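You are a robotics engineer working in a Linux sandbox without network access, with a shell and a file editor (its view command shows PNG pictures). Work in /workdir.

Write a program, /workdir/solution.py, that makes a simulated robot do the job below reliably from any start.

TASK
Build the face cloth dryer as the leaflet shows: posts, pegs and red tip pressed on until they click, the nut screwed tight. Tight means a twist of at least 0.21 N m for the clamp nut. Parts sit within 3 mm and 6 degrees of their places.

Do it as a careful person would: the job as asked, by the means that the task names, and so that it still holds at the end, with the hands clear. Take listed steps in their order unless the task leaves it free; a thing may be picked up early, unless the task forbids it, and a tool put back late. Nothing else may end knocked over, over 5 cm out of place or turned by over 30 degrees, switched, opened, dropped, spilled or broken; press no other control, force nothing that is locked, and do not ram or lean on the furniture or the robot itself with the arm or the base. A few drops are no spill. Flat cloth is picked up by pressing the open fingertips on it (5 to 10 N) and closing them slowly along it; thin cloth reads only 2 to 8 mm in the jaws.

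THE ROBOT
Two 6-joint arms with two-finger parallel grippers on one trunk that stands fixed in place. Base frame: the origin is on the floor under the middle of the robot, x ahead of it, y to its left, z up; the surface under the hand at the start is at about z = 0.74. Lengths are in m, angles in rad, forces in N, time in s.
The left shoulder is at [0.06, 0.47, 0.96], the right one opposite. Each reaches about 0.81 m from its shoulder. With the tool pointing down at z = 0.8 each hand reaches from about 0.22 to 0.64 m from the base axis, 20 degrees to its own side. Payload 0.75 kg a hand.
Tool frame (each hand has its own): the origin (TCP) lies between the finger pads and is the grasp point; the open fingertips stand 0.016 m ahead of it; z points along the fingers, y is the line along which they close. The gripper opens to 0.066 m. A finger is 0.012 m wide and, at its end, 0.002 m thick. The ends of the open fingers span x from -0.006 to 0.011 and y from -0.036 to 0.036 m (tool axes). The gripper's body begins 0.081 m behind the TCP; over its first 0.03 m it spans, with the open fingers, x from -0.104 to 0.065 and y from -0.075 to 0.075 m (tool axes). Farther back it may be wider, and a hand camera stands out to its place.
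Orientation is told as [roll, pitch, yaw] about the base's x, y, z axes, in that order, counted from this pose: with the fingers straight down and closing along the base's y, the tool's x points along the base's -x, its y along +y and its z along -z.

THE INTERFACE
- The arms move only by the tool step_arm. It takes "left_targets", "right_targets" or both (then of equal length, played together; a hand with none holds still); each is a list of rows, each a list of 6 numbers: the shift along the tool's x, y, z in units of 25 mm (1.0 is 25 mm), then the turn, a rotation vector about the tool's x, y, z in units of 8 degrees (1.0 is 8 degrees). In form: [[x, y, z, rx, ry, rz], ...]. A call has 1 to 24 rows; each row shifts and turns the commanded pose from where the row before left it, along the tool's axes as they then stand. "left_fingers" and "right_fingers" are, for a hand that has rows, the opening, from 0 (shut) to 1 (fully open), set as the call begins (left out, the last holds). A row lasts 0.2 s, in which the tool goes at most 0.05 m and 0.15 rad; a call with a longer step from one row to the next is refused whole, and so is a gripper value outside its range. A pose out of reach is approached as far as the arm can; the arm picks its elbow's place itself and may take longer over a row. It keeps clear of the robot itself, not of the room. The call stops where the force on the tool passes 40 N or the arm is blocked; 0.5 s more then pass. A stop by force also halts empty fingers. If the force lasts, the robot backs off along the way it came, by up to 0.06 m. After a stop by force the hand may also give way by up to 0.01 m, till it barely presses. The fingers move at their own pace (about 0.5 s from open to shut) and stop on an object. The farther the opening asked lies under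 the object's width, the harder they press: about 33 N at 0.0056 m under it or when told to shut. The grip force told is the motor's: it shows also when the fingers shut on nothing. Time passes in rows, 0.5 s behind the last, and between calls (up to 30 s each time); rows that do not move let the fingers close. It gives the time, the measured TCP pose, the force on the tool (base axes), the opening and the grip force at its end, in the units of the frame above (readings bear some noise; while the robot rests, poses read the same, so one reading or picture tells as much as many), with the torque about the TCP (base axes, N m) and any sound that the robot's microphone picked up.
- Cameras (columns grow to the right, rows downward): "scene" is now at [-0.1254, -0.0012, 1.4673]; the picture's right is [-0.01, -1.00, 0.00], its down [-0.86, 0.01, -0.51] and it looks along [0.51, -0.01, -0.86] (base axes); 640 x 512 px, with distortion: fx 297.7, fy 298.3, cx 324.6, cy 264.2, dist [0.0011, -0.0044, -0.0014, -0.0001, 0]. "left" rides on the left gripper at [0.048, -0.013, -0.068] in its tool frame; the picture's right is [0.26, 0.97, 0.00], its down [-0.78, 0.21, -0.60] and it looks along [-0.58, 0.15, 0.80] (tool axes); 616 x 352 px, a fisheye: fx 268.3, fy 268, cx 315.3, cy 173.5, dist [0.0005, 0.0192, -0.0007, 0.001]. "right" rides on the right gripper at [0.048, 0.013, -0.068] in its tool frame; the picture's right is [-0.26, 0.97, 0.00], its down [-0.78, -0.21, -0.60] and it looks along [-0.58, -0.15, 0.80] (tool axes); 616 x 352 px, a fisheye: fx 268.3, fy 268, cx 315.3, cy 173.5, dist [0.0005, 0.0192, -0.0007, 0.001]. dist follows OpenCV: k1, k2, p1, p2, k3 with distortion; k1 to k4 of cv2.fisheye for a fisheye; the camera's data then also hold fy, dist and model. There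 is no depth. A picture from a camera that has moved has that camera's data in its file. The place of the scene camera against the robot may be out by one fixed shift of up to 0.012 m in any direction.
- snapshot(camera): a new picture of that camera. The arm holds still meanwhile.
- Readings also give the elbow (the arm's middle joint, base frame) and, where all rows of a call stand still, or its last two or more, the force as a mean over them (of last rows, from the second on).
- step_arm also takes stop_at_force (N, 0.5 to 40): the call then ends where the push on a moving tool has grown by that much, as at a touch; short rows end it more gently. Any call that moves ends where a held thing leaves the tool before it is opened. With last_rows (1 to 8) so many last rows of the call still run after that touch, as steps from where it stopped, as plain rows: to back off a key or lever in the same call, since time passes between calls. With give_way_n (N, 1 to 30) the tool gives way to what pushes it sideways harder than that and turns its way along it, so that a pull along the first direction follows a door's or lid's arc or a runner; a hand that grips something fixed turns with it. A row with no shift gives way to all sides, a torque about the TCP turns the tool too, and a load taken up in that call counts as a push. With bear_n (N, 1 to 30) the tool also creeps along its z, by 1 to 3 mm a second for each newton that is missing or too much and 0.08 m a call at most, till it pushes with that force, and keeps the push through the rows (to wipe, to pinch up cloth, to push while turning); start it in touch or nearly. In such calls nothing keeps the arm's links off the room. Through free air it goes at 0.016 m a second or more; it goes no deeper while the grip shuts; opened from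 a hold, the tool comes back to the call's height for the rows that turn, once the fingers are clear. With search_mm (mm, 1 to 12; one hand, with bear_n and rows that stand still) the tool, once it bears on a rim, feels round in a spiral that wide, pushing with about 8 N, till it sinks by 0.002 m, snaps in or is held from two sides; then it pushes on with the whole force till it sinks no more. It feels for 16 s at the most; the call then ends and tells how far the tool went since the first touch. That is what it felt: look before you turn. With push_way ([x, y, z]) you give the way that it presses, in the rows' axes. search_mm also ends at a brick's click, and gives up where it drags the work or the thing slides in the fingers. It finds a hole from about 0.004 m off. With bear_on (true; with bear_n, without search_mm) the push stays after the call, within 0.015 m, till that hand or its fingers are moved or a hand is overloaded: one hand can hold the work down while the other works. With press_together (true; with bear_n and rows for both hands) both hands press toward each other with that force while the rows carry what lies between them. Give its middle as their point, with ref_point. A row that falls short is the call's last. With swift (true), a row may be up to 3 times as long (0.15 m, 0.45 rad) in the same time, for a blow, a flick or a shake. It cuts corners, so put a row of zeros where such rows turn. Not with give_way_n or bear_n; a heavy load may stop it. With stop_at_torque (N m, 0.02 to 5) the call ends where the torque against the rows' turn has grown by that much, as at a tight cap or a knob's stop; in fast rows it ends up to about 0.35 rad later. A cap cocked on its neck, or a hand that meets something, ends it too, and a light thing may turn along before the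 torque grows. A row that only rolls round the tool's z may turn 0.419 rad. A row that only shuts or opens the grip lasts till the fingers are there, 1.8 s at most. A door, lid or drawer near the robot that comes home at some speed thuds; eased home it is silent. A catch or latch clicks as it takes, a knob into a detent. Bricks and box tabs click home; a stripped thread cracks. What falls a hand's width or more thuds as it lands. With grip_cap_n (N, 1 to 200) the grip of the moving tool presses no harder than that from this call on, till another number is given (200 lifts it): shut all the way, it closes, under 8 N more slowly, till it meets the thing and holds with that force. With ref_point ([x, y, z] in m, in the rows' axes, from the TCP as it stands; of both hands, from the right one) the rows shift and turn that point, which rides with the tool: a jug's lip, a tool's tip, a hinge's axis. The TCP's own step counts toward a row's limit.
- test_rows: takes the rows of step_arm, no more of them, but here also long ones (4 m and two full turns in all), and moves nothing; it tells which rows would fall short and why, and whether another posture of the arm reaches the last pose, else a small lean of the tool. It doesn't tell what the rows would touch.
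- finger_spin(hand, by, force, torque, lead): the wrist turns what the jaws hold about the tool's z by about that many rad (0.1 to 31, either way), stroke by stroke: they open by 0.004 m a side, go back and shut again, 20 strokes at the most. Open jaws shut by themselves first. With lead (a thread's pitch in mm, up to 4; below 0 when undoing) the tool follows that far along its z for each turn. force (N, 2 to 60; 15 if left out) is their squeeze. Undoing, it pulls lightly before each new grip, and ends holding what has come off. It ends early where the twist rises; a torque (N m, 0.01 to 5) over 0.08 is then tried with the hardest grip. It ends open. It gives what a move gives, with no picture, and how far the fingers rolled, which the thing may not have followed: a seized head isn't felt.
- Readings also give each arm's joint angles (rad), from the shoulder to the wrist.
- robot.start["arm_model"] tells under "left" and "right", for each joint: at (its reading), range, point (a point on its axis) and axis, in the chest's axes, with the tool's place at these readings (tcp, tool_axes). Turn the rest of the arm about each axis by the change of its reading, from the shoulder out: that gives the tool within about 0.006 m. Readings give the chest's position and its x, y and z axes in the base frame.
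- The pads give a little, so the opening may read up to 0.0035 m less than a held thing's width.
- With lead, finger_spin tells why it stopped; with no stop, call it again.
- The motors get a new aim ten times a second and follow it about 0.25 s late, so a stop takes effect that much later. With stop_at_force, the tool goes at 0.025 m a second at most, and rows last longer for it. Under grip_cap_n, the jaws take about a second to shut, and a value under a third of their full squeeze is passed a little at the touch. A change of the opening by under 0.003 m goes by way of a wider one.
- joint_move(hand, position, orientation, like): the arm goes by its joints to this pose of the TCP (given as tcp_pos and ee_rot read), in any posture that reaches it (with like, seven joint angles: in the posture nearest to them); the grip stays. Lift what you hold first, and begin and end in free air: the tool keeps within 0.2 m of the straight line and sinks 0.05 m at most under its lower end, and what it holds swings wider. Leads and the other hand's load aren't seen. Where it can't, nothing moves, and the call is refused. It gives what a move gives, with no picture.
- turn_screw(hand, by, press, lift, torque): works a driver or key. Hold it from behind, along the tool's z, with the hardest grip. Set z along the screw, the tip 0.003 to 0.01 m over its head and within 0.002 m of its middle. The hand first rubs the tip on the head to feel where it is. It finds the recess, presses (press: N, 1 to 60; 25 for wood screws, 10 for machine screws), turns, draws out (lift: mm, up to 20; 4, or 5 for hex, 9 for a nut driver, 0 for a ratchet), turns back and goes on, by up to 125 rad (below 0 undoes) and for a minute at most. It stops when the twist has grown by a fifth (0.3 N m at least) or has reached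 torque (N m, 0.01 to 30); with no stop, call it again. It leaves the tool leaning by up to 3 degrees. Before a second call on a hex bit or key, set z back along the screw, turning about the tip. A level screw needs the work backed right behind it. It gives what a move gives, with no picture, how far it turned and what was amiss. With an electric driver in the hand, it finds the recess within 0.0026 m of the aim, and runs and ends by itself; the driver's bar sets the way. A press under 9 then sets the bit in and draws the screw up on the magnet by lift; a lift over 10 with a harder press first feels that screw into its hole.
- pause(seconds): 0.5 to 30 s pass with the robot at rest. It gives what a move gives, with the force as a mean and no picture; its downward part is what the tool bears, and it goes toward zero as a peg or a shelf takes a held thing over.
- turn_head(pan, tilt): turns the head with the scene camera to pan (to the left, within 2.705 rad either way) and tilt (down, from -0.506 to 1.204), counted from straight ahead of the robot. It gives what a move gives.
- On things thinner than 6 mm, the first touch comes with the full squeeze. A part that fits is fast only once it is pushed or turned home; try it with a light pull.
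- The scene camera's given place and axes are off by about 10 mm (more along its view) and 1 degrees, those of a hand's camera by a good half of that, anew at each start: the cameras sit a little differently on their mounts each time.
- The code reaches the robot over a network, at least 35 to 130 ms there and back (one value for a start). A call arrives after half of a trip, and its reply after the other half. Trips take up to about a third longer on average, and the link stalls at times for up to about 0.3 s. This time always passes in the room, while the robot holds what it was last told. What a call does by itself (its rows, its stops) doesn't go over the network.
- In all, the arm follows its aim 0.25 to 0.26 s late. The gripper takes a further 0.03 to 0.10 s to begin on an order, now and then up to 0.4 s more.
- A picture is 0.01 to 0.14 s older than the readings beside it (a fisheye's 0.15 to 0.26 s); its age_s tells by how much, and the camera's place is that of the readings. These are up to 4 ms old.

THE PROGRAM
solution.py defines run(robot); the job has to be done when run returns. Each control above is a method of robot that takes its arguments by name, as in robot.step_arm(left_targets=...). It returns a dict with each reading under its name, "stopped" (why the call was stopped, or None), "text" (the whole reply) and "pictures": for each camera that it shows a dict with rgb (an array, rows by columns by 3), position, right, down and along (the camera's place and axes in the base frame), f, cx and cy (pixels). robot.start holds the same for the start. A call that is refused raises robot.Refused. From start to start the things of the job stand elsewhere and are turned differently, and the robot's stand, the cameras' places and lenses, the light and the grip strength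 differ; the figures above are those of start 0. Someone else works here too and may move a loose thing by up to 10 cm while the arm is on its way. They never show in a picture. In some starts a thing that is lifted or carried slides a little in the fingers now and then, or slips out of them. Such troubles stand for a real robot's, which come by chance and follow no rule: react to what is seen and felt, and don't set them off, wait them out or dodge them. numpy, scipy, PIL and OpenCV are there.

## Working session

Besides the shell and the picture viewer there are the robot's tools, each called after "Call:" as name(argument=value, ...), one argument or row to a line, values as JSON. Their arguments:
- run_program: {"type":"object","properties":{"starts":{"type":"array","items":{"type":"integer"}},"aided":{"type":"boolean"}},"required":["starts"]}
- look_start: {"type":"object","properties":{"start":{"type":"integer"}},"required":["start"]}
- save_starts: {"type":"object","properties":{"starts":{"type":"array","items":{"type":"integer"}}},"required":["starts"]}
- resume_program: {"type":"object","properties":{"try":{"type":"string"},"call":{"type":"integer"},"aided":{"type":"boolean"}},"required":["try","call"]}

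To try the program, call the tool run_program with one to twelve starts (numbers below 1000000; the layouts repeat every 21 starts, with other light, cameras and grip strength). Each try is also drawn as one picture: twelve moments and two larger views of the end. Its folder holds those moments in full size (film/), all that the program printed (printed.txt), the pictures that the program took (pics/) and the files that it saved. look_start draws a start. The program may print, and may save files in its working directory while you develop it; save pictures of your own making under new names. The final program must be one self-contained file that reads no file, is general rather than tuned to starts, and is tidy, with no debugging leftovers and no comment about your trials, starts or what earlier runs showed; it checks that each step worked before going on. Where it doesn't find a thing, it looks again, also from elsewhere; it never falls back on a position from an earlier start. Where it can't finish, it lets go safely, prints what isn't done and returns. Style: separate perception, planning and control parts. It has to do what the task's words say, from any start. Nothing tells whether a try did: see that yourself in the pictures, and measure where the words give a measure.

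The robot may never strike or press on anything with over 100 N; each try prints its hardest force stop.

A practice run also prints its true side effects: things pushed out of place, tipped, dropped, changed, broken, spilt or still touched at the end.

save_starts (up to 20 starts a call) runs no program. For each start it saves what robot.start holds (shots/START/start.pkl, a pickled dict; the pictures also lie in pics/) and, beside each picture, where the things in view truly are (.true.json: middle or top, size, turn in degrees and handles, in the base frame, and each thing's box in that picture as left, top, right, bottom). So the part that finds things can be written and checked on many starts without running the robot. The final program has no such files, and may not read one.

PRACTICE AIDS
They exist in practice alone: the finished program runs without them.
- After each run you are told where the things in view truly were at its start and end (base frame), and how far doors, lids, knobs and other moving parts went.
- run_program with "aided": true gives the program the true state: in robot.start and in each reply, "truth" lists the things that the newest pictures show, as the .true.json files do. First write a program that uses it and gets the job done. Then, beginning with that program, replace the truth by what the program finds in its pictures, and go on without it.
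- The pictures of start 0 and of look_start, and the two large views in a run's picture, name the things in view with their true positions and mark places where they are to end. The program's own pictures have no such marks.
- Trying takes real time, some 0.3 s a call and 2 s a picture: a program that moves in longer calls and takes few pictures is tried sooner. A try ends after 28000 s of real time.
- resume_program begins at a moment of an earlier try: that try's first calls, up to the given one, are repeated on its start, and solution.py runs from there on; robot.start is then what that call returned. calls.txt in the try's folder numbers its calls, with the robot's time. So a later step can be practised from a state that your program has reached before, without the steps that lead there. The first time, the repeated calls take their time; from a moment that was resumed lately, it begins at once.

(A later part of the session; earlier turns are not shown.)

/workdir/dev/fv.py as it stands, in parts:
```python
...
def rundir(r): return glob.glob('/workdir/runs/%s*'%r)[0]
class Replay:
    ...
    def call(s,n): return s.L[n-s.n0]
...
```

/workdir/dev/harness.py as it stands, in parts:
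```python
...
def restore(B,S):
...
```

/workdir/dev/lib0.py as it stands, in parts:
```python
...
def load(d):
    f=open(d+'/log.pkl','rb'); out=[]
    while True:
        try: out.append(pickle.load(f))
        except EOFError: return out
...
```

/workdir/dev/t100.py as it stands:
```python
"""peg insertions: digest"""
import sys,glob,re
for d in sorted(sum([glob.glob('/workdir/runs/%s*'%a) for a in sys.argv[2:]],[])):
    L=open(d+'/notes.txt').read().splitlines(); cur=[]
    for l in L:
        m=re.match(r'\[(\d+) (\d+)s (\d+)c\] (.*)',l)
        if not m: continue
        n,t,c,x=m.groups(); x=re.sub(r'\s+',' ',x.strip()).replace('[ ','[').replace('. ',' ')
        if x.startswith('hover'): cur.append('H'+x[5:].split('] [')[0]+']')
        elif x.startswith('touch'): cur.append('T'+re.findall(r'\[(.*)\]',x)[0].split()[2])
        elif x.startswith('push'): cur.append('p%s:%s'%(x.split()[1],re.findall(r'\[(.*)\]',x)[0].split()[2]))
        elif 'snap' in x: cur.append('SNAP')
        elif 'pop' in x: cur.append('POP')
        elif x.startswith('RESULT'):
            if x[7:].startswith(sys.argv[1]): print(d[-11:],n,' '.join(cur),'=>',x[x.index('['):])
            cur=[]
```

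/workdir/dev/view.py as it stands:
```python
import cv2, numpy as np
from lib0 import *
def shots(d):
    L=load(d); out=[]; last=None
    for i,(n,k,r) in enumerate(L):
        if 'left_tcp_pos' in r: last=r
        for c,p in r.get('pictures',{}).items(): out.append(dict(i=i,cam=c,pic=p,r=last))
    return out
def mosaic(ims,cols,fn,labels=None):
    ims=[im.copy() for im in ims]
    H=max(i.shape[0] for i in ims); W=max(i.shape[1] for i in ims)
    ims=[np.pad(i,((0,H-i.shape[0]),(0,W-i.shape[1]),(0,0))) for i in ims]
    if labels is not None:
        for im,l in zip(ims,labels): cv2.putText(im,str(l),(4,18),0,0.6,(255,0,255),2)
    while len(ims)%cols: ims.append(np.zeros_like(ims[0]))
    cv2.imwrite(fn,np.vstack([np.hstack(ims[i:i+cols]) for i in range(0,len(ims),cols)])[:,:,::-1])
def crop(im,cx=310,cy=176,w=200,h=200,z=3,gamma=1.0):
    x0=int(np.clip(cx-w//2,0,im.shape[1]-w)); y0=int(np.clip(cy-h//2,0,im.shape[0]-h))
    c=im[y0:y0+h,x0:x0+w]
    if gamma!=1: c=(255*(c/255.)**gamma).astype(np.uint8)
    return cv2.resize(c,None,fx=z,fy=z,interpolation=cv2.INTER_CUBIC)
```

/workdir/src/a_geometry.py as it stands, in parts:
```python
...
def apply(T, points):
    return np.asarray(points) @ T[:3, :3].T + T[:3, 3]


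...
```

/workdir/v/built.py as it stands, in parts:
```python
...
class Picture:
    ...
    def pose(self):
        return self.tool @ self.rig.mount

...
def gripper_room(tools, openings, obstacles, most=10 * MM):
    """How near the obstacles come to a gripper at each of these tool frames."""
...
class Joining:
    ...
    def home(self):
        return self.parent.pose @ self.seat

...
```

```bash
cd /workdir/dev; cat harness.py core.py fv.py t92.py; ls ../runs/029_start14 | head -60; grep -n "grip peg" ../runs/029_start1[34]/notes.txt ../runs/027_start3/notes.txt | cut -c1-160
```

```text
"""dev: runs the Builder with logging, checkpoints and resume"""
import sys; sys.path.insert(0,'/workdir/dev')
import os; os.environ['OPENBLAS_NUM_THREADS']='1'
import core, traceback
from core import *
cv2.setNumThreads(1)
class Counter(Log):
    n=0; B=None
    def __getattr__(s,name):
        f=Log.__getattr__(s,name)
        def g(**k):
            s.n+=1; r=f(**k)
            if s.B: pickle.dump((s.n,[(v.aim,v.aim_known) for v in s.B.servos.values()]),s._a); s._a.flush()
            return r
        return g
def state(B):
    W=B.world; parts=[p for ps in W.parts.values() for p in ps]
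    return dict(parts=[(p.name,p.pose,parts.index(p.parent) if p.parent else None,p.seat,p.failures) for p in parts],flags=(W.surveyed,W.foot_placed),bias=[list(B.link.biases[h]) for h in W.hands],
        fix=[b.pose for b in (W.table,W.board,W.rack,W.leaflet)],edge=W.front_edge,
        hands=[(h.rig.nominal_mount,h.rig.chain.shoulder,h.rig.errors,h.rig.white,parts.index(h.load) if h.load else None,h.grip,h.width,B.servos[h].aim,B.servos[h].aim_known,h.joints,h.opening) for h in W.hands])
def restore(B,S):
    W=B.world; parts=[p for ps in W.parts.values() for p in ps]
    for p,(n,T,par,seat,f) in zip(parts,S['parts']): p.pose,p.parent,p.seat,p.failures=T,None if par is None else parts[par],seat,f
    for b,T in zip((W.table,W.board,W.rack,W.leaflet),S['fix']): b.pose=T
    W.set_table(W.table.pose); W.surveyed,W.foot_placed=S.get('flags',(True,True))
    for h,b in zip(W.hands,S.get('bias',[])): B.link.biases[h]=list(b)
    for h,x in zip(W.hands,S['hands']):
        h.rig.nominal_mount,h.rig.chain.shoulder,h.rig.errors,h.rig.white,l,h.grip,h.width,B.servos[h].aim,B.servos[h].aim_known,h.joints,h.opening=x; h.load=None if l is None else parts[l]
        B.scout.lenses[h].refresh()
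class Fake:
    Refused=Exception
    def __init__(s,start): s.start=start
def offline(d,tag):
    S=pickle.load(open(f'{d}/ck_{tag}.pkl','rb')); B=Builder(Fake(S['start'])); restore(B,S); return B
def begin(robot,ck=None):
    robot=Counter(robot); out=open('notes.txt','w',buffering=1)
    core.note=lambda *w:print('[%d %.0fs %.0fc]'%(robot.n,robot.last['time'],time.process_time()),*w,file=out)
    core.print=lambda *w,**k:core.note('!!',*w)
    S=ck and pickle.load(open(ck,'rb'))
    if S: robot.start=S['start']; robot.n=S['n']
    open('n0','w').write(str(robot.n)); B=Builder(robot)
    if S: restore(B,S)
    robot.B=B; robot._a=open('aims.pkl','wb')
    def save(tag): pickle.dump(dict(state(B),start=robot.start,n=robot.n),open(f'ck_{tag}.pkl','wb')); core.note('CHECK',tag)
    B.save=save; fits=open('fits.pkl','wb'); m=B.scout.measure
    def measure(pictures,doubts,**k):
        before=state(B); r=m(pictures,doubts,**k); parts=[p for ps in B.world.parts.values() for p in ps]
        pickle.dump(dict(n=robot.n,before=before,after=state(B),doubts={parts.index(b.members[0]):c for b,c in doubts.items()},groups={parts.index(b.members[0]):([parts.index(m) for m in b.members],b.pose) for b in doubts if b not in parts},k=k,pics=[([h.rig for h in B.world.hands].index(p.rig),p.joints_read,p.opening,p.jitter) for p in pictures],r=r),fits); fits.flush(); return r
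    B.scout.measure=measure
    return B
class Halt(BaseException): pass
def stages(robot,ck=None,until=None,limit=2600,skip=(),few=False):
    """run the job from a checkpoint, saving one after each step"""
    B=begin(robot,ck); W=B.world; step=B.next_step; core.STEPS[:]=[s for s in STEPS if s[0] not in skip]
    if few:
        core.STEPS[5]=('arm','hub',STEPS[5][2][::3]); o=W.open_steps
        W.open_steps=lambda:[(n,q) for n,p in o() for q in [[x for x in p if n!='peg' or x[0].parent]] if q]
    def next_step():
        if B.link.reading['time']>limit: raise Halt('time')
        name='survey' if not W.surveyed else 'foot' if not W.foot_placed else W.open_steps()[0][0] if W.open_steps() else None
        try: r=step()
        except Trouble: B.save('trouble%d'%B.link.robot.n); raise
        if name:
            tag=name.replace(' ','')+(str(sum(p.parent is not None for p in W.parts[name])) if name not in ('survey','foot') else ''); B.save(tag)
            if tag==until: raise Halt('until')
        return r
    B.next_step=next_step
    try: B.build()
    except Halt as e: core.note('HALT',e)
    except Exception: core.note(traceback.format_exc()); print(traceback.format_exc()[-200:])
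    print('open:',[(n,len(p)) for n,p in W.open_steps()][:2])
    return B
"""dev: executes the src modules in one namespace"""
import glob,sys,os,pickle,time,traceback
sys.path.insert(0,'/workdir/dev')
from view import shots,mosaic,crop
from lib0 import load,Log,extra
for _f in sorted(glob.glob('/workdir/src/[a-z]_*.py')): exec(compile(open(_f).read(),_f,'exec'))
np.set_printoptions(precision=3,suppress=True,linewidth=200)
def tcp_of(r,h):
    a=r[h+'_ee_rot']; return frame(rz(a[2])@ry(a[1])@rx(a[0])@np.diag([-1.,1,-1]),r[h+'_tcp_pos'])
def q_of(r,h,ch):
    s=-1 if h=='left' else 1
    return ch.nearest(tcp_of(r,h),np.array(r[h+'_joint angles'])[[0,1,3,4,5,6]]*[s,1,1,s,1,s])
def rigs_of(start):
    R={h:Rig(inv(tcp_of(start,h))@camera_frame(start['pictures'][h]),Chain((.06,y,.96))) for h,y in (('left',.47),('right',-.47))}
    R['scene']=Rig(camera_frame(start['pictures']['scene'])); return R
def pic_of(s,R):
    h=s['cam']
    return Picture(s['pic'],R[h]) if h=='scene' else Picture(s['pic'],R[h],q_of(s['r'],h,R[h].chain),s['r'][h+'_opening'])
def draw(pic,bodies,z=1,box=None,gamma=.8,fingers=False,others=()):
    a=[Edges(pic,b.shape,b.pose,in_the_way(pic,b,list(bodies)+list(others))).pixels for b in bodies if b.pose is not None]
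    if fingers: a+=[Edges(pic,FINGER,pic.tool@f,known=pic.in_lens).pixels for f in finger_frames(pic.opening)]
    a=np.vstack(a+[np.zeros((0,2))])
    if box=='auto' and len(a): box=(*np.maximum(a.min(0).astype(int)-10,0),*(a.max(0).astype(int)+11))
    if box is None or box=='auto': box=(0,0,*pic.size)
    x0,y0,x1,y1=box; im=(255*(pic.rgb[y0:y1,x0:x1]/255.)**gamma).astype(np.uint8)
    if z>20: z=z/max(im.shape)
    im=cv2.resize(im,None,fx=z,fy=z,interpolation=cv2.INTER_CUBIC)
    for u in a: cv2.circle(im,tuple((((u-[x0,y0]+.5)*z-.5)*16).astype(int).tolist()),8 if z<1.6 else 14,(255,0,255),-1,cv2.LINE_AA,4)
    return im
def darkmask(P):
    m=np.mean([cv2.morphologyEx((cv2.blur(p.rgb.max(2),(3,3))<0.42*np.percentile(p.rgb.max(2),75)).astype(np.uint8),cv2.MORPH_OPEN,np.ones((11,11),np.uint8)) for p in P],0)>.6
    m=cv2.dilate(m.astype(np.uint8),np.ones((9,9),np.uint8))==0
    for p in P: p.clear=p.in_lens&m
def table_white(P):
    f=np.vstack([cv2.blur(p.rgb,(3,3))[p.clear][::5] for p in P]).astype(float)+4; c=np.log(f[:,[0,2]]/f[:,1:2])
    k=(np.abs(c-[-.05,-.12])<[.3,.2]).all(1)&(f[:,1]>70); return np.median(f[k],0)
def defaults(f):
    import inspect; return {k:float(v.default) for k,v in inspect.signature(f).parameters.items()}
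def dims(build,par,groups,free=None,iters=(3,2,1.5,1.2,1.2),psig=2.):
    """groups: list of dict(T=pose, obs=[(pic, A, B)], cov); the shape's pose in a picture is A@T@B"""
    par=dict(par); free=free or list(par); p0=dict(par); nf=len(free)
    for g in groups: g.setdefault('T0',g['T'])
    for rng in iters:
        sh=build(**par); alt=[]
        for k in free:
            for e in (0.02,-0.02,0.005,-0.005):
                s2=build(**{**par,k:par[k]+e})
                if len(s2.centre)==len(sh.centre): break
            alt.append((s2,e))
        Js=[];offs=[];ws=[]; N=nf+6*len(groups)
        for v,g in enumerate(groups):
            for pic,A,B,known,bl in g['obs']:
                T=A@g['T']@B; E=Edges(pic,sh,T,bl,known=known)
                if len(E)<5: continue
                off,w=pic.find_edges(E.pixels,E.normals,rng); J=np.zeros((len(E),N))
                J[:,nf+6*v:nf+6*v+6]=E.response((A@g['T'])[:3,3])@np.kron(np.eye(2),A[:3,:3]); eye=apply(inv(T),pic.pose[:3,3])
                for j,(s2,e) in enumerate(alt):
                    c=((apply(T,s2.edges_from(eye)[0][E.index])-E.points)*E.gradient).sum(1)/e; J[:,j]=np.where(np.abs(c)>30,0,c)
                Js.append(J);offs.append(off);ws.append(w)
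        J=np.vstack(Js);off=np.concatenate(offs);w=np.concatenate(ws); x=np.zeros(N)
        P=block_diag(np.eye(nf)/psig**2,*[np.linalg.inv(g['cov']) for g in groups]); d=np.r_[[par[k]-p0[k] for k in free],np.concatenate([offset(g['T'],g['T0']) for g in groups])]
        for it in range(6):
            r=off-J@x; ww=w/(1+(r/(rng*.35))**2); H=J.T@(J*ww[:,None])+P; x=np.linalg.solve(H,J.T@(ww*off)-P@d)
        for j,k in enumerate(free): par[k]+=x[j]
        for v,g in enumerate(groups): g['T']=nudge(g['T'],x[nf+6*v:nf+6*v+6])
    sd=np.sqrt(np.diag(np.linalg.inv(H)))*0.4
    print(build.__name__,', '.join('%s=%.2f'%(k,par[k])+('(%.1f)'%sd[j] if sd[j]>.15 else '') for j,k in enumerate(free)),'| mad %.2f'%np.median(np.abs(r[w>.5])))
    return par
def rigs0(start):
    R=rigs_of(start)
    for h,(e,w) in pickle.load(open('/workdir/dev/rig0.pkl','rb')).items(): R[h].errors=e; R[h].white=w
    return R
"""usage: fv.py RUN n1 n2 ... [z=size] : draws the fits that ended at these call numbers"""
from harness import *
def fits(d):
    f=open(d+'/fits.pkl','rb'); out=[]
    while True:
        try: out.append(pickle.load(f))
        except EOFError: return out
def rundir(r): return glob.glob('/workdir/runs/%s*'%r)[0]
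class Replay:
    def __init__(s,r):
        s.d=rundir(r); s.L=load(s.d); s.F=fits(s.d)
        ck=glob.glob(s.d+'/ck_*.pkl'); st=s.L[0][2]
        n0=int(open(s.d+'/n0').read()) if os.path.exists(s.d+'/n0') else int(open(s.d+'/notes.txt').read().split()[0][1:])
        s.n0=n0; s.B=Builder(Fake(pickle.load(open('/workdir/shots/0/start.pkl','rb'))))
        s.parts=[p for ps in s.B.world.parts.values() for p in ps]
    def call(s,n): return s.L[n-s.n0]
    def fit(s,n,when='after'):
        f=next(f for f in s.F if f['n']==n); restore(s.B,f[when]); H=s.B.world.hands; pics=[]
        for h,q,op,jit in f['pics']:
            m=n
            while H[h].name not in s.call(m)[2].get('pictures',{}): m-=1
            p=Picture(s.call(m)[2]['pictures'][H[h].name],H[h].rig,q,op,H[h].other.bodies())
            if when=='after': p.jitter=jit
            pics.append(p)
        bodies=[s.parts[i] for i in f['doubts']]
        for k,i in enumerate(f['doubts']):
            if i in f.get('groups',{}):
                bodies[k]=together([s.parts[m] for m in f['groups'][i][0]])
                if when=='after': bodies[k].pose=f['groups'][i][1]
        return f,pics,bodies
if __name__=='__main__':
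    R=Replay(sys.argv[1]); o=dict(a.split('=') for a in sys.argv[2:] if '=' in a); ims=[];lab=[]
    for n in [int(a) for a in sys.argv[2:] if '=' not in a]:
        f,pics,bodies=R.fit(n,'before' if o.get('redo') else o.get('when','after'))
        if o.get('redo'):
            old=[b.pose for b in bodies]; t=time.time(); r=R.B.scout.measure(pics,dict(zip(bodies,f['doubts'].values())),**f['k'])
            print(n,np.round(f['r'],2),np.round(r,2),*[np.round(offset(b.pose,T)/([MM]*3+[DEG]*3),1) for b,T in zip(bodies,old)],'%.1fs'%(time.time()-t))
        for p in pics:
            box='auto'
            if 'w' in o:
                c=p.project(apply(bodies[0].pose,np.array(eval(o.get('at','[0,0,0]')))*MM)[None])[0].astype(int); w=int(o['w'])//2
                c=np.clip(c,w,p.size-w); box=(c[0]-w,c[1]-w,c[0]+w,c[1]+w)
            if o.get('full'): box=None
            ims.append(draw(p,[] if o.get('raw') else bodies,float(o.get('z',400)),box,gamma=float(o.get('g',.7)),others=R.B.world.things(*[m for b in bodies for m in b.members])+bodies)); lab.append(n)
    mosaic(ims,int(o.get('c',4)),'/workdir/v/a.png',lab)
from fv import *
d=rundir(sys.argv[1]); L=load(d)
for n in range(int(sys.argv[2]),int(sys.argv[3])+1):
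    name,k,rep=L[n]; h=k.get('hand') or k.get('camera') or ('left' if 'left_targets' in k else 'right')
    if name=='snapshot' or h=='scene': continue
    print(n,name,h,'t=%.1f'%rep['time'],np.delete(rep[h+'_joint angles'],2),rep[h+'_tcp_pos'],'F',rep[h+'_force'],'op',rep[h+'_opening'],(rep['stopped'] or '')[:30],rep.get('heard') or '')
aims.pkl
calls.txt
ck_arm1.pkl
ck_arm2.pkl
ck_arm3.pkl
ck_arm4.pkl
ck_arm5.pkl
ck_arm6.pkl
ck_coupler1.pkl
ck_cover1.pkl
ck_dish1.pkl
ck_foot.pkl
ck_hub1.pkl
ck_nut1.pkl
ck_peg1.pkl
ck_peg2.pkl
ck_peg3.pkl
ck_peg4.pkl
ck_peg5.pkl
ck_redtip1.pkl
ck_shortpost1.pkl
ck_survey.pkl
ck_threadedpost1.pkl
ck_trouble1042.pkl
ck_trouble1049.pkl
ck_trouble1220.pkl
ck_trouble1241.pkl
ck_trouble1275.pkl
ck_trouble1310.pkl
ck_trouble1352.pkl
ck_trouble1381.pkl
ck_trouble81.pkl
ck_trouble845.pkl
ck_trouble962.pkl
film
film.png
fits.pkl
log.pkl
n0
notes.txt
pics
printed.txt
solution.py
../runs/029_start13/notes.txt:439:[861 1359s 168c]   grip peg right miss [ 0.6 -0.9 -0.8] width 29.7/30.3
../runs/029_start13/notes.txt:460:[897 1423s 178c]   grip peg right miss [-0.3 -0.1  0.3] width 8.7/9.8
../runs/029_start13/notes.txt:463:[910 1444s 180c]   grip peg left miss [ 0.2 -0.5 -0.5] width 14.1/14.9
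../runs/029_start13/notes.txt:486:[940 1494s 187c]   grip peg right miss [ 0.4  0.8 -0.1] width 29.6/30.3
../runs/029_start13/notes.txt:507:[970 1543s 196c]   grip peg right miss [ 0.5 -0.4 -0.8] width 9.0/9.8
../runs/029_start13/notes.txt:510:[979 1555s 197c]   grip peg left miss [ 0.1  0.8 -0.4] width 14.1/14.9
../runs/029_start13/notes.txt:537:[1008 1602s 203c]   grip peg right miss [1.  0.  0.1] width 9.0/9.8
../runs/029_start13/notes.txt:540:[1022 1628s 204c]   grip peg left miss [ 1.   0.7 -1.8] width 14.0/14.9
../runs/029_start13/notes.txt:572:[1055 1686s 213c]   grip peg right miss [ 0.1 -0.8  0. ] width 29.1/30.3
../runs/029_start13/notes.txt:575:[1067 1708s 214c]   grip peg left miss [-0.9 -1.2 -0.7] width 14.0/14.9
../runs/029_start14/notes.txt:431:[870 1380s 163c]   grip peg right miss [-0.9 -0.2  0.6] width 8.9/9.8
../runs/029_start14/notes.txt:434:[881 1397s 164c]   grip peg left miss [-0.8 -0.3 -0.1] width 14.1/14.9
../runs/029_start14/notes.txt:455:[914 1457s 180c]   grip peg right miss [ 0.7 -0.1 -0.7] width 9.0/9.8
../runs/029_start14/notes.txt:460:[932 1494s 189c]   grip peg left miss [ 0.4  1.4 -0.4] width 14.1/14.9
../runs/029_start14/notes.txt:505:[1017 1703s 244c]   grip peg right miss [ 0.4 -0.3 -0.9] width 10.4/11.0
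../runs/029_start14/notes.txt:508:[1027 1720s 246c]   grip peg left miss [-0.   1.  -0.9] width 14.0/14.9
../runs/029_start14/notes.txt:537:[1067 1831s 292c]   grip peg left miss [-0.7 -1.1  0.1] width 14.0/14.9
../runs/029_start14/notes.txt:570:[1092 1904s 388c]   grip peg right miss [-0.7  1.1  1.3] width 9.2/9.8
../runs/029_start14/notes.txt:573:[1107 1929s 388c]   grip peg left miss [0.7 1.7 0.4] width 14.0/14.9
../runs/029_start14/notes.txt:594:[1135 1974s 392c]   grip peg right miss [0.5 0.3 0. ] width 10.0/11.0
../runs/029_start14/notes.txt:597:[1149 1998s 393c]   grip peg left miss [ 0.6 -0.9 -1.1] width 14.1/14.9
../runs/029_start14/notes.txt:623:[1183 2050s 397c]   grip peg right miss [-0.1  0.9  0.9] width 14.2/14.9
../runs/029_start14/notes.txt:626:[1195 2070s 398c]   grip peg left miss [ 0.2  0.1 -1.4] width 9.4/9.8
../runs/029_start14/notes.txt:629:[1209 2091s 398c]   grip peg right miss [-0.7  0.8 -0.5] width 14.3/14.9
../runs/027_start3/notes.txt:418:[1056 1694s 189c]   grip peg right miss [ 1.6 -1.3  0.6] width 8.9/9.8
../runs/027_start3/notes.txt:421:[1068 1714s 190c]   grip peg left miss [ 0.  -0.3 -0.8] width 14.0/14.9
../runs/027_start3/notes.txt:437:[1102 1766s 195c]   grip peg right miss [ 0.3 -0.2  0.4] width 29.4/30.3
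../runs/027_start3/notes.txt:453:[1135 1821s 201c]   grip peg right miss [ 0.9  0.8 -0.7] width 29.4/30.3
../runs/027_start3/notes.txt:469:[1163 1870s 212c]   grip peg right miss [ 0.9 -0.1  0.1] width 8.7/9.8
../runs/027_start3/notes.txt:472:[1176 1894s 213c]   grip peg left miss [ 0.8  0.5 -0.3] width 29.3/30.3
../runs/027_start3/notes.txt:475:[1187 1908s 214c]   grip peg right miss [-0.7  0.6  0.1] width 14.1/14.9
../runs/027_start3/notes.txt:491:[1221 1966s 220c]   grip peg right miss [-0.4 -0.  -0.2] width 9.8/11.0
../runs/027_start3/notes.txt:494:[1237 1996s 221c]   grip peg left miss [-0.3 -0.8 -0.4] width 29.1/30.3
../runs/027_start3/notes.txt:519:[1280 2069s 227c]   grip peg left miss [-1.4  0.4 -0. ] width 28.9/30.3
../runs/027_start3/notes.txt:537:[1305 2114s 232c]   grip peg left miss [-0.2  0.5  0. ] width 28.8/30.3
../runs/027_start3/notes.txt:548:[1324 2141s 234c]   grip peg right miss [ 2.  -0.5 -0.3] width 28.6/30.3
../runs/027_start3/notes.txt:551:[1338 2164s 235c]   grip peg left miss [-0.3 -0.2 -0.1] width 9.6/9.8
../runs/027_start3/notes.txt:554:[1355 2191s 235c]   grip peg right miss [-1.  -0.1 -1.5] width 14.0/14.9
```

```bash
cd /workdir/dev; cat > t101.py <<'E'
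"""for each peg insertion: the grip, the tool's room to the arm when home, and the force felt"""
from fv import *
import re
for r in sys.argv[1:]:
    R=Replay(r); N=open(R.d+'/notes.txt').read().splitlines(); W=R.B.world
    ns=[f['n'] for f in R.F]
    res=[]
    for i,l in enumerate(N):
        m=re.match(r'\[(\d+) .*\]\s+hover',l)
        if not m: continue
        n=int(m[1]); f=[f for f in R.F if f['n']<=n][-1]; restore(R.B,f['after'])
        h=next((h for h in W.hands if h.load),None)
        if not h or h.load.name!='peg': continue
        peg=h.load; arm=min(W.parts['arm'],key=lambda a:np.linalg.norm((a.pose@STEPS[-1][2][0])[:3,3]-peg.pose[:3,3])); home=arm.pose@STEPS[-1][2][0]
        G=inv(peg.pose)@h.tool
        room=gripper_room((home@G)[None],np.array([h.width]),[arm])[0]
        pushes=[]
        for l2 in N[i+1:i+14]:
            if 'RESULT' in l2 or 'fits' in l2 or 'joint' in l2: break
            if 'push' in l2:
                k=int(l2[1:].split()[0]); F=np.array(R.call(k)[2][h.name+'_force'])@home[:3,:3]; pushes.append('%s/%s(%.0f %.0f %.0f)'%(l2.split()[4],re.findall(r'\[([^\]]*)\]$',l2)[0].split()[2],*F))
            if 'snap' in l2: pushes.append('SNAP')
        print(r,n,h.name[0],'w%.0f'%(h.width/MM),'tip',np.round(apply(G,FINGERTIP)/MM,1),'z',np.round(G[:3,2],1),'room %.1f'%(room/MM),' '.join(pushes))
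E
python t101.py 027_start3 027_start7 029_start10 029_start13 029_start14 2>&1 | sed 's/  */ /g; s/\[ /[/g; s/_start/_/'
```

```text
027_3 1083 l w15 tip [-4.4 -0.5 4.6] z [-0.5 -0. -0.9] room 2.8 4/3.8(-7 6 4) 4/1.5(-6 6 9) SNAP 8/-2.8(-6 6 11)
027_3 1118 r w30 tip [7.5 1.3 7.4] z [0. -0.8 -0.5] room 3.3 4/3.5(13 -2 8) SNAP 4/-0.5(12 -1 9)
027_3 1146 r w30 tip [7.6 -1.4 9.3] z [-0. -0.9 -0.5] room 4.4 4/4.8(-0 -0 4) SNAP 4/-2.(1 0 6)
027_3 1202 r w15 tip [-3.3 -0.6 9.3] z [-0.8 -0.1 0.6] room 2.8 4/6.5(2 -4 7) SNAP 4/-0.1(1 -0 -1)
027_3 1252 l w30 tip [6.5 -2.5 1.7] z [-0. -0.7 -0.7] room -1.5 4/3.3(4 -16 10) 4/0.7(3 -7 9) 8/-0.5(2 -5 13) 13/-1.4(4 -12 23) 19/-2.7(4 -10 29) 26/-4.3(0 -2 2)
027_3 1365 r w15 tip [1.4 -0.3 6. ] z [0.3 0. -1. ] room 3.9 4/6.5(-0 3 3) SNAP 4/-1.2(3 11 5)
027_7 884 l w15 tip [-4.4 0.9 0.6] z [-0.5 0. -0.9] room 2.3 4/9.9(-10 2 11) 8/5.7(-4 1 6) SNAP 4/-0.6(-5 0 6)
027_7 919 r w30 tip [7.3 0.4 7.3] z [-0. -0.7 -0.7] room 3.8 4/4.(-1 -1 4) SNAP 4/-2.4(0 -0 6)
027_7 969 l w15 tip [-5.6 -0.2 8. ] z [-1. 0. -0.3] room 3.2 4/2.6(0 -10 6) SNAP 4/-2.6(1 -10 8)
027_7 1022 r w15 tip [0. 0.6 3. ] z [0. 0. -1.] room 2.8 4/4.9(-2 1 2) 4/-1.3(-4 3 7) SNAP 8/-4.6(1 -1 4)
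027_7 1077 r w15 tip [-0.3 -0.4 4.2] z [0. -0. -1.] room 4.0 4/4.1(1 5 1) SNAP 4/-1.5(1 2 3)
027_7 1141 r w15 tip [3.7 -0.3 4.6] z [0.5 -0. -0.9] room 2.9 4/4.2(3 1 2) SNAP 4/-0.8(11 6 7)
029_10 989 r w30 tip [7.7 -2. 5.1] z [0. -0.7 -0.7] room 1.9 4/3.8(-1 -0 4) SNAP 4/-1.9(-0 1 8)
029_10 1037 l w15 tip [-4.5 0.8 5.5] z [-0.7 0. -0.7] room 2.5 4/3.6(-8 6 4) SNAP 4/-0.3(8 -7 -3)
029_10 1066 r w30 tip [7.5 0.1 6.6] z [-0. -0.8 -0.5] room 2.4 4/4.1(3 -1 6) SNAP 4/-1.7(6 -2 9)
029_10 1122 r w15 tip [-0.4 0.3 1.2] z [-0. -0. -1.] room 2.8 4/6.3(1 -1 -0) SNAP 4/0.2(-1 -0 1)
029_10 1180 r w15 tip [2.8 -0. 6.4] z [0.5 0. -0.9] room 3.8 4/5.5(12 3 10) 4/0.9(-10 -2 -4) SNAP 8/-1.8(1 1 -0)
029_10 1238 r w15 tip [3.3 -0.2 2.8] z [0.5 -0. -0.9] room 3.0 4/4.8(0 3 0) SNAP 4/-0.5(0 -0 -0)
029_13 879 r w30 tip [7.8 -1.9 10.1] z [-0.1 -0.7 -0.7] room 3.9 4/3.1(4 -9 5) SNAP 4/-3.5(2 -5 6)
029_13 922 l w15 tip [-0.8 0.1 3.8] z [0. 0. -1.] room 3.7 4/7.(-5 -5 4) 8/2.8(-8 -6 7) 4/-0.7(-5 -5 8) SNAP 8/-3.2(-3 -4 9)
029_13 953 r w30 tip [7.8 -0.8 7.5] z [-0. -0.7 -0.7] room 4.0 4/4.7(-4 -2 5) SNAP 4/-1.1(-2 -1 8)
029_13 991 l w15 tip [-0.8 0.2 5.2] z [0.5 0. -0.9] room 2.9 4/4.5(9 -2 2) 4/1.(3 -0 3) SNAP 8/-2.2(1 2 4)
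029_13 1037 l w15 tip [-1.2 0.3 6.3] z [0.5 -0. -0.9] room 3.9 4/5.2(9 5 4) 4/2.6(-4 -5 2) 8/-6.9(-6 -5 1) SNAP 13/-9.5(7 4 14)
029_13 1081 l w15 tip [0.4 0.1 4.2] z [0. 0. -1.] room 4.1 4/8.1(8 -20 8) 8/4.3(3 -7 2) 4/1.7(1 -0 -1) SNAP 8/-1.(-4 10 -8)
029_14 899 l w15 tip [-1.7 0.3 1.6] z [-0. -0. -1.] room 2.8 4/5.7(1 1 2) SNAP 4/-0.4(2 1 -1)
Traceback (most recent call last):
 File "/workdir/dev/t101.py", line 21, in <module>
 k=int(l2[1:].split()[0]); F=np.array(R.call(k)[2][h.name+'_force'])@home[:3,:3]; pushes.append('%s/%s(%.0f %.0f %.0f)'%(l2.split()[4],re.findall(r'\[([^\]]*)\]$',l2)[0].split()[2],*F))
 ~~~~~~~~~~~~^^^^^^^^^^^^^^^^^
KeyError: 'left_force'
```

```bash
cd /workdir/dev; sed -i "s/F=np.array(R.call(k)\[2\]\[h.name+'_force'\])/F=np.array(R.call(k)[2].get(h.name+'_force',[0,0,0]))/" t101.py; python t101.py 029_start14 2>&1 | sed 's/  */ /g; s/\[ /[/g; s/_start/_/'; python - <<'E'
from fv import *
L=load(rundir('029_start14'))
for n in range(940,962): print(n,L[n][0],list(L[n][1])[:2],[k for k in L[n][2]][:3])
E
python t92.py 029_start13 1036 1046; python fv.py 029_start14 945 958 z=500 w=130 c=2 at=[5,0,3]
```

```text
029_14 899 l w15 tip [-1.7 0.3 1.6] z [-0. -0. -1.] room 2.8 4/5.7(1 1 2) SNAP 4/-0.4(2 1 -1)
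029_14 947 l w15 tip [-1.2 -0.1 2.6] z [0. -0. -1.] room 3.0 4/5.5(-0 1 7) 4/3.7(2 -3 8) 4/3.6(-4 5 13) 8/1.6(-3 3 15) 13/-3.7(-1 2 20) 19/-6.5(-3 2 3) 26/-8.(0 0 0)
029_14 1078 l w15 tip [-1. -0.4 3.4] z [0. -0. -1.] room 3.4 4/16.6(2 -2 8) 4/16.4(0 -1 4)
029_14 1119 l w15 tip [0.1 0.1 1.8] z [0. 0. -1.] room 3.1 4/4.2(-0 5 -2) SNAP 4/-1.8(1 -10 4)
029_14 1161 l w15 tip [0.8 0.1 5.6] z [0.5 -0. -0.9] room 3.3 4/5.9(14 3 10) 4/2.1(5 2 1) SNAP 8/-0.6(6 2 1)
029_14 1233 r w15 tip [-2.1 0. 3.8] z [-0.2 -0. -1. ] room 3.2 4/2.8(3 1 0) SNAP 4/-2.5(2 1 -2)
940 snapshot ['camera'] ['stopped', 'text', 'taken']
941 step_arm ['left_targets'] ['stopped', 'text', 'time']
942 snapshot ['camera'] ['stopped', 'text', 'taken']
943 snapshot ['camera'] ['stopped', 'text', 'taken']
944 joint_move ['hand', 'position'] ['stopped', 'text', 'time']
945 joint_move ['hand', 'position'] ['stopped', 'text', 'time']
946 step_arm ['left_targets'] ['stopped', 'text', 'time']
947 step_arm ['left_targets'] ['stopped', 'text', 'time']
948 step_arm ['left_targets'] ['stopped', 'text', 'time']
949 step_arm ['left_targets'] ['stopped', 'text', 'time']
950 step_arm ['left_targets'] ['stopped', 'text', 'time']
951 step_arm ['left_targets'] ['stopped', 'text', 'time']
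952 step_arm ['left_targets'] ['stopped', 'text', 'time']
953 step_arm ['left_targets'] ['stopped', 'text', 'time']
954 step_arm ['left_targets'] ['stopped', 'text', 'time']
955 snapshot ['camera'] ['stopped', 'text', 'taken']
956 snapshot ['camera'] ['stopped', 'text', 'taken']
957 step_arm ['left_targets', 'left_fingers'] ['stopped', 'text', 'time']
958 step_arm ['left_targets'] ['stopped', 'text', 'time']
959 snapshot ['camera'] ['stopped', 'text', 'taken']
960 snapshot ['camera'] ['stopped', 'text', 'taken']
961 step_arm ['left_targets'] ['stopped', 'text', 'time']
1036 joint_move left t=1652.7 [ 0.97   0.497  0.956  0.271  1.314 -0.688] [0.3367, -0.0262, 1.0509] F [1.1, -2.1, 1.6] op 0.014  
1037 joint_move left t=1653.5 [ 0.97   0.497  0.962  0.271  1.314 -0.691] [0.336, -0.0253, 1.049] F [3.4, -6.2, 2.9] op 0.014  
1038 step_arm left t=1654.7 [ 0.97   0.51   0.963  0.271  1.316 -0.689] [0.336, -0.0257, 1.0415] F [-5.4, 6.5, -2.4] op 0.014  
1039 step_arm left t=1657.7 [ 0.976  0.499  0.988  0.265  1.3   -0.686] [0.3347, -0.0246, 1.0393] F [5.0, -9.1, 4.1] op 0.014  
1040 step_arm left t=1660.7 [ 0.974  0.485  1.025  0.271  1.264 -0.7  ] [0.3348, -0.0247, 1.0365] F [-4.4, 4.5, 2.3] op 0.014  
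1041 step_arm left t=1663.7 [ 0.97   0.497  1.028  0.264  1.274 -0.695] [0.336, -0.022, 1.0273] F [-4.8, 6.5, 1.4] op 0.0139  
1042 step_arm left t=1666.7 [ 0.972  0.501  1.031  0.265  1.271 -0.695] [0.3357, -0.0225, 1.0247] F [4.1, -6.9, 13.6] op 0.014  snap
1043 step_arm left t=1667.7 [ 0.97   0.499  1.031  0.265  1.271 -0.695] [0.3363, -0.0222, 1.0257] F [-0.1, 0.8, 1.7] op 0.014  
1044 step_arm left t=1668.7 [ 0.97   0.499  1.031  0.264  1.271 -0.695] [0.3365, -0.0219, 1.0256] F [4.0, -4.3, 2.9] op 0.0238  pop, thud
1045 step_arm left t=1670.3 [ 0.949  0.454  0.988  0.264  1.365 -0.686] [0.3372, -0.0049, 1.0605] F [1.3, -0.8, -5.1] op 0.0238  thud
```

View /workdir/v/a.png

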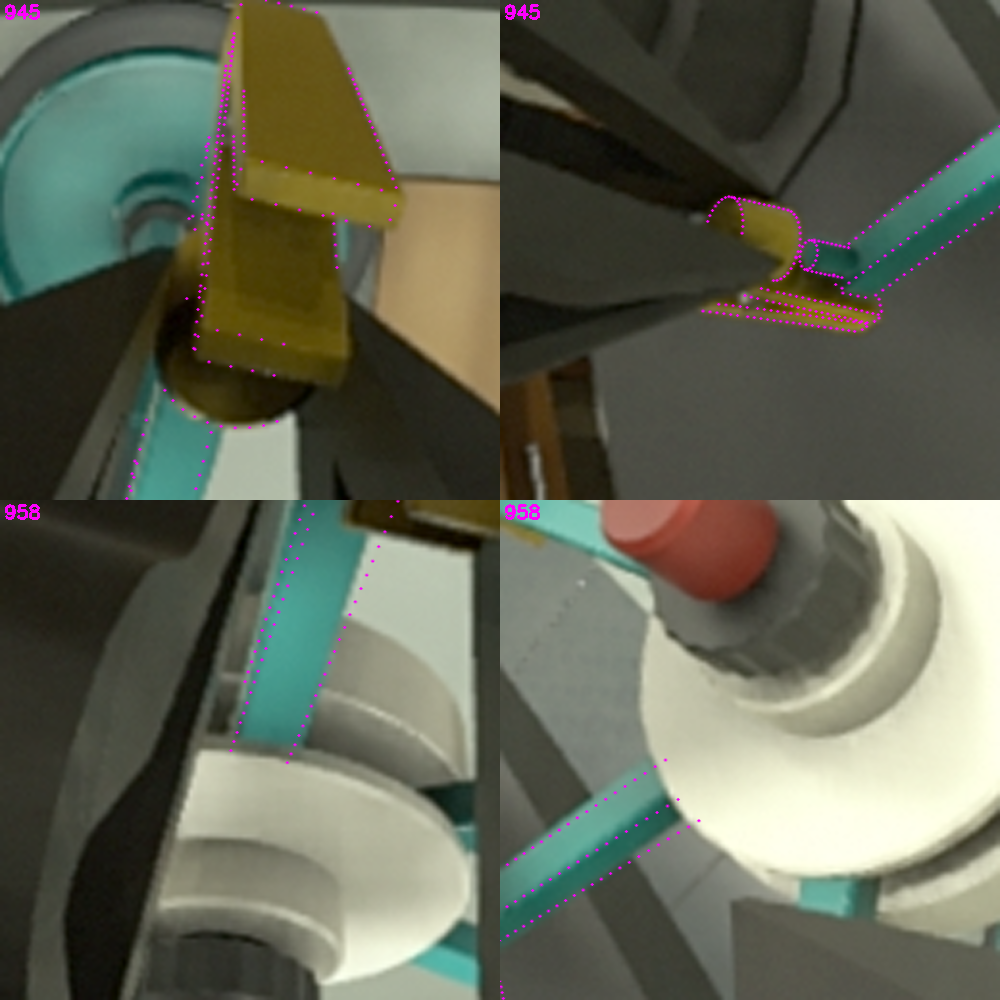

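```bash
cd /workdir/dev; python t92.py 029_start14 944 958;  python fv.py 029_start14 958 962 z=500 w=170 c=2 at=[100,0,10] raw=1
```

```text
944 joint_move left t=1550.0 [ 1.159  0.229  1.304 -0.028  1.649  0.853] [0.2323, 0.0893, 1.0513] F [-2.7, 6.5, -1.4] op 0.0141  
945 joint_move left t=1550.8 [ 1.159  0.229  1.3   -0.026  1.649  0.853] [0.2318, 0.0885, 1.0517] F [-2.0, 4.7, -3.6] op 0.0141  
946 step_arm left t=1552.0 [ 1.159  0.236  1.3   -0.024  1.649  0.857] [0.2321, 0.0878, 1.0489] F [-0.5, 1.3, 1.4] op 0.0141  
947 step_arm left t=1555.0 [ 1.155  0.236  1.318 -0.021  1.637  0.855] [0.2323, 0.089, 1.0427] F [1.0, -1.3, 0.6] op 0.0141  
948 step_arm left t=1558.0 [ 1.159  0.223  1.344 -0.021  1.607  0.853] [0.2313, 0.0888, 1.0409] F [-0.5, 1.6, 4.9] op 0.014  
949 step_arm left t=1561.0 [ 1.157  0.222  1.346 -0.019  1.607  0.859] [0.2314, 0.0891, 1.0408] F [-0.1, -1.3, 7.1] op 0.014  
950 step_arm left t=1564.2 [ 1.155  0.218  1.356 -0.021  1.6    0.853] [0.232, 0.0909, 1.0389] F [-1.0, 3.2, 7.7] op 0.0141  
951 step_arm left t=1567.2 [ 1.152  0.234  1.354 -0.023  1.607  0.853] [0.2337, 0.091, 1.0335] F [3.4, -5.9, 13.2] op 0.0137  
952 step_arm left t=1570.2 [ 1.152  0.232  1.365 -0.019  1.604  0.853] [0.2322, 0.0921, 1.0307] F [2.9, -3.7, 15.1] op 0.0136  
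953 step_arm left t=1573.2 [ 1.157  0.236  1.367 -0.017  1.604  0.855] [0.23, 0.0915, 1.0292] F [0.9, -2.1, 19.5] op 0.0136  
954 step_arm left t=1574.2 [ 1.154  0.234  1.36  -0.019  1.609  0.852] [0.232, 0.092, 1.0325] F [2.5, -3.1, 2.7] op 0.0136  
957 step_arm left t=1578.0 [ 1.154  0.232  1.36  -0.019  1.609  0.85 ] [0.232, 0.092, 1.0329] F [0.3, 0.9, -1.3] op 0.0234  
958 step_arm left t=1579.7 [ 1.15   0.246  1.203 -0.019  1.751  0.85 ] [0.2336, 0.0908, 1.0743] F [-4.7, 9.2, -5.2] op 0.0234  
```

View /workdir/v/a.png

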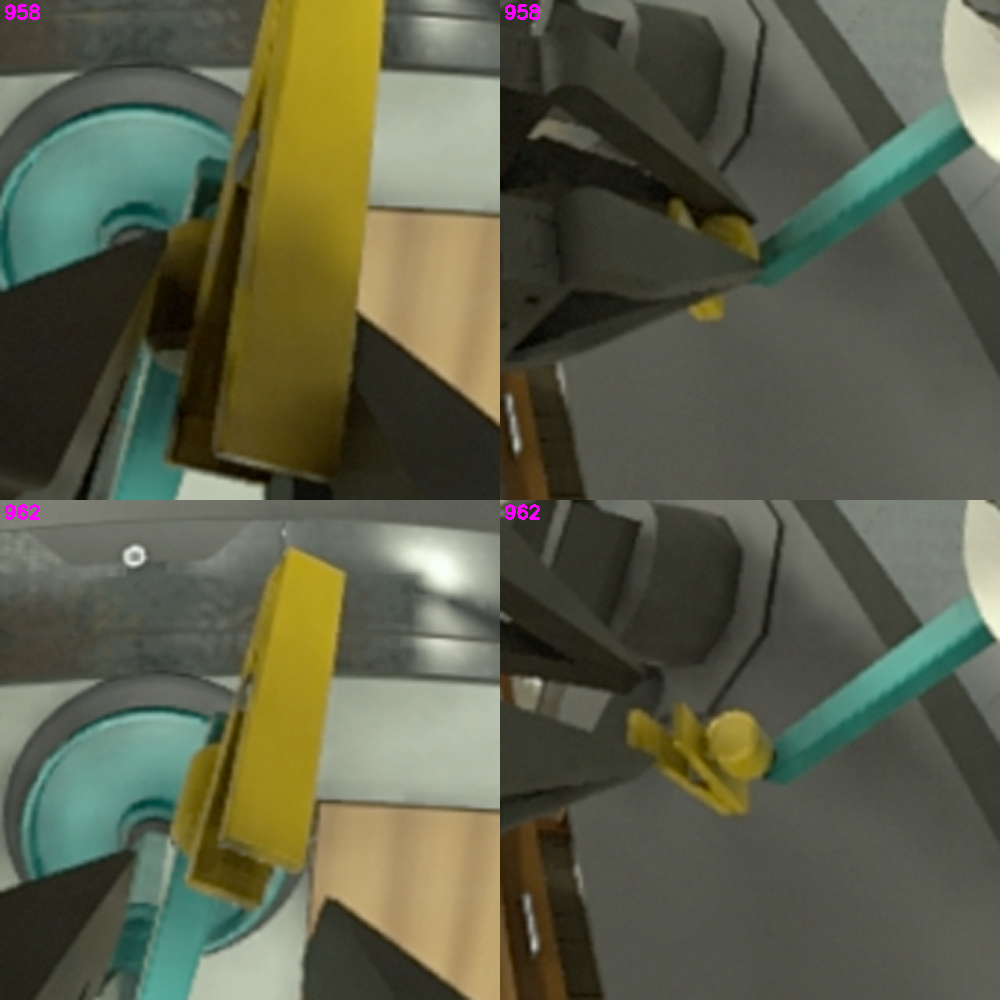

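```bash
cd /workdir/dev; for p in "short" coupler threaded "red tip" hub cover dish; do echo "## $p"; python t100.py "$p" 027 029 | sed 's/H \[[^]]*\]/H/g; s/_start/_/; s/=> \[\([^ ]* [^ ]* [^ ]*\).*/=> \1/' | cut -c1-260; done
```

```text
## short
/027_0 308 H T21.9 p4:15.2 p4:1.9 SNAP p8:-0.2 => 0 -0.1 0.9
/027_1 157 H T22.8 p4:14.9 p4:4.1 SNAP p4:1 => -0 -0 0.8
/027_3 225 H T21.4 p4:14 p4:2.1 SNAP p8:0.7 => 0.1 0.2 1.1
/027_7 227 H T22.2 p4:13.7 p4:3.4 SNAP p4:1 => -0 0.3 1
029_10 304 H T22.6 p4:8.4 SNAP p4:1 => -0 -0.1 1
029_12 585 H T22.9 p4:22.5 p8:21.8 H T22.9 p4:22.6 p8:22 H T22.1 p4:21.9 p8:21.5 H T22.6 p4:22.4 p8:21.8 H T23.5 p4:23.4 p8:22.8 H T22.3 p4:22 p8:21.6 H T22.7 p4:22.1 p8:21.5 H T22.7 p4:22.4 p8:21.6 H T22.2 p4:21.7 p8:21.1 H T22.1 p4:21.9 p8:21.4 H T22.8 p4:22
029_13 209 H T21.1 p4:14.6 p4:5.7 SNAP p4:1.5 => 0.3 -0.6 1.1
029_14 219 H T23.2 p4:15.2 p4:5.7 SNAP p4:1.1 => -0.2 0.2 0.4
## coupler
/027_0 337 H T14.6 p4:8.7 SNAP p4:0.2 => -0.1 0.2 -0.7
/027_1 190 H T16.5 p4:9.5 SNAP p4:0.7 => -0 -0.2 0.2
/027_3 260 H T15.1 p4:10 p4:0.9 SNAP p8:0.2 => 0.5 0.2 -0.6
/027_7 261 H T14.6 p4:6.2 SNAP p4:-0.2 => -0.2 -0.2 0
029_10 337 H T16.4 p4:11.3 p4:1.4 SNAP p8:0.3 => 0 -0.1 0.4
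029_12 622 H T15.2 p4:6.7 SNAP p4:-0.4 => 0.1 0.1 -0
029_13 243 H T15.9 p4:10.1 SNAP p4:-0.7 => -0 0 -0.9
029_14 250 H T14.6 p4:8.1 SNAP p4:-1 => -0.2 0.1 -0.9
## threaded
/027_0 365 H T12.3 p4:1.4 SNAP p4:-0.6 => -0 0 0.7
/027_1 217 H T14.4 p4:6.9 SNAP p4:-0.9 => 0.1 0 -0.3
/027_3 291 H T16.1 p4:10.6 SNAP p4:-0 => -0.2 -0.2 1
/027_7 289 H T12.4 p4:3.7 SNAP p4:-0.1 => -0 0 0.7
029_10 372 H T13 p4:5.7 SNAP p4:1.3 => -0.2 -0.2 0.8
029_12 655 H T15.6 p4:0.9 SNAP p4:-0.2 => -0.2 -0 0.8
029_13 272 H T18.1 p4:10.4 p4:1.9 SNAP p8:0.7 => -0.2 -0.1 0.7
029_14 280 H T14.4 p4:6.6 SNAP p4:-0.3 => -0.1 0 -0.4
## red tip
/027_3 1047 H T10.4 p4:1.7 p4:1.7 SNAP p8:0.6 => -1.2 -0.8 0.4
/027_7 845 H T8.6 p4:1.1 SNAP p4:-0.3 => -0.2 0.7 -1.3
029_10 965 H T8.4 p4:3 SNAP p4:1.6 => -0 -0 2
029_13 853 H T7.9 p4:1.9 p4:1.3 p8:0 p13:-0.5 SNAP p19:-5.8 => 0.3 0 -2.8
029_14 843 H T6.7 p4:-0.2 p4:-0.7 SNAP p8:-2 => 0.2 -0 -1.6
## hub
/027_0 407 H T28.9 p4:18.8 p4:0.9 p8:1.2 => 0.3 0.2 1.2
/027_1 253 H T32.8 p4:24.8 p4:11.5 p4:-0.5 p8:-0.5 => 0.3 0.1 0.9
/027_3 328 H T31 p4:19.9 p4:2.8 p8:1.5 => -0.1 0.3 0.2
/027_7 340 H T32 p4:18.1 p4:0.9 p8:0.8 p4:0.8 p8:0.7 => 0.4 -0 0
029_10 429 H T33.8 p4:22.8 p4:8.2 p4:-0.4 p8:-0.5 => 0.4 0.1 0.2
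029_12 749 H T34.3 p4:34 p8:33.8 H T34.1 p4:34.3 p8:34.2 H T34.2 p4:34.1 p8:33.8 H T34.5 p4:33.5 p8:33.5 H T34.1 p4:34 p8:33.8 H T34.4 p4:34.6 p8:34.1 H T34 p4:33.6 p8:21.5 p4:8.7 p4:-0.2 p8:-0.5 => 0.3 0.2 0.9
029_13 311 H T33.2 p4:24.2 p4:9.5 p4:-0.3 p8:-0.4 => 0.2 0.1 -0
029_14 320 H T34.2 p4:25.4 p4:12.2 p4:0.8 p8:0.7 => 0.1 0.2 1.4
## cover
/027_3 889 H T26.3 p4:15.6 p4:0.3 p8:-0.3 => 0.3 -0.1 0.6
/027_7 686 H T27.7 p4:17.1 p4:1.4 p8:-1.2 => -0.1 -0.8 0.8
029_10 778 H T30.7 p4:16.8 p4:1.4 p8:-1.2 => -0.2 -1 -0.6
029_13 669 H T28.2 p4:20.2 p4:5.4 p4:-1 p8:-0.7 => 0.9 0.2 0.6
029_14 652 H T27.5 p4:21.6 p4:7.9 p4:-0.6 p8:-0.8 => 0.2 -0.6 -0.3
## dish
/027_0 278 H T24 p4:14.9 p4:0.8 p8:-0.5 => -0.6 -0.1 0.1
/027_1 125 H T23.7 p4:19.1 p4:9.2 p4:1 p8:0.1 => 0.5 -0.3 -0.2
/027_3 195 H T23.2 p4:15.9 p4:2.8 p8:0.5 => -0.3 -0.2 0.2
/027_7 196 H T23.2 p4:15.8 p4:6.2 p4:1.5 p8:1.2 => -0.5 0.4 -0.1
029_10 270 H T20.9 p4:15.4 p4:3.1 p4:-0.3 p8:-0.4 => 0.6 -0.2 0.2
029_12 401 H T22.4 p4:14.4 p4:1.9 p8:-0.4 => -0.5 -0.2 0.1
029_13 177 H T22.4 p4:16.3 p4:5.5 p4:-1.2 p8:-1.3 => -1 -0.3 -0.4
029_14 188 H T21.9 p4:15.9 p4:6.6 p4:-1 p8:-1.1 => -0.1 0 -0.3
```

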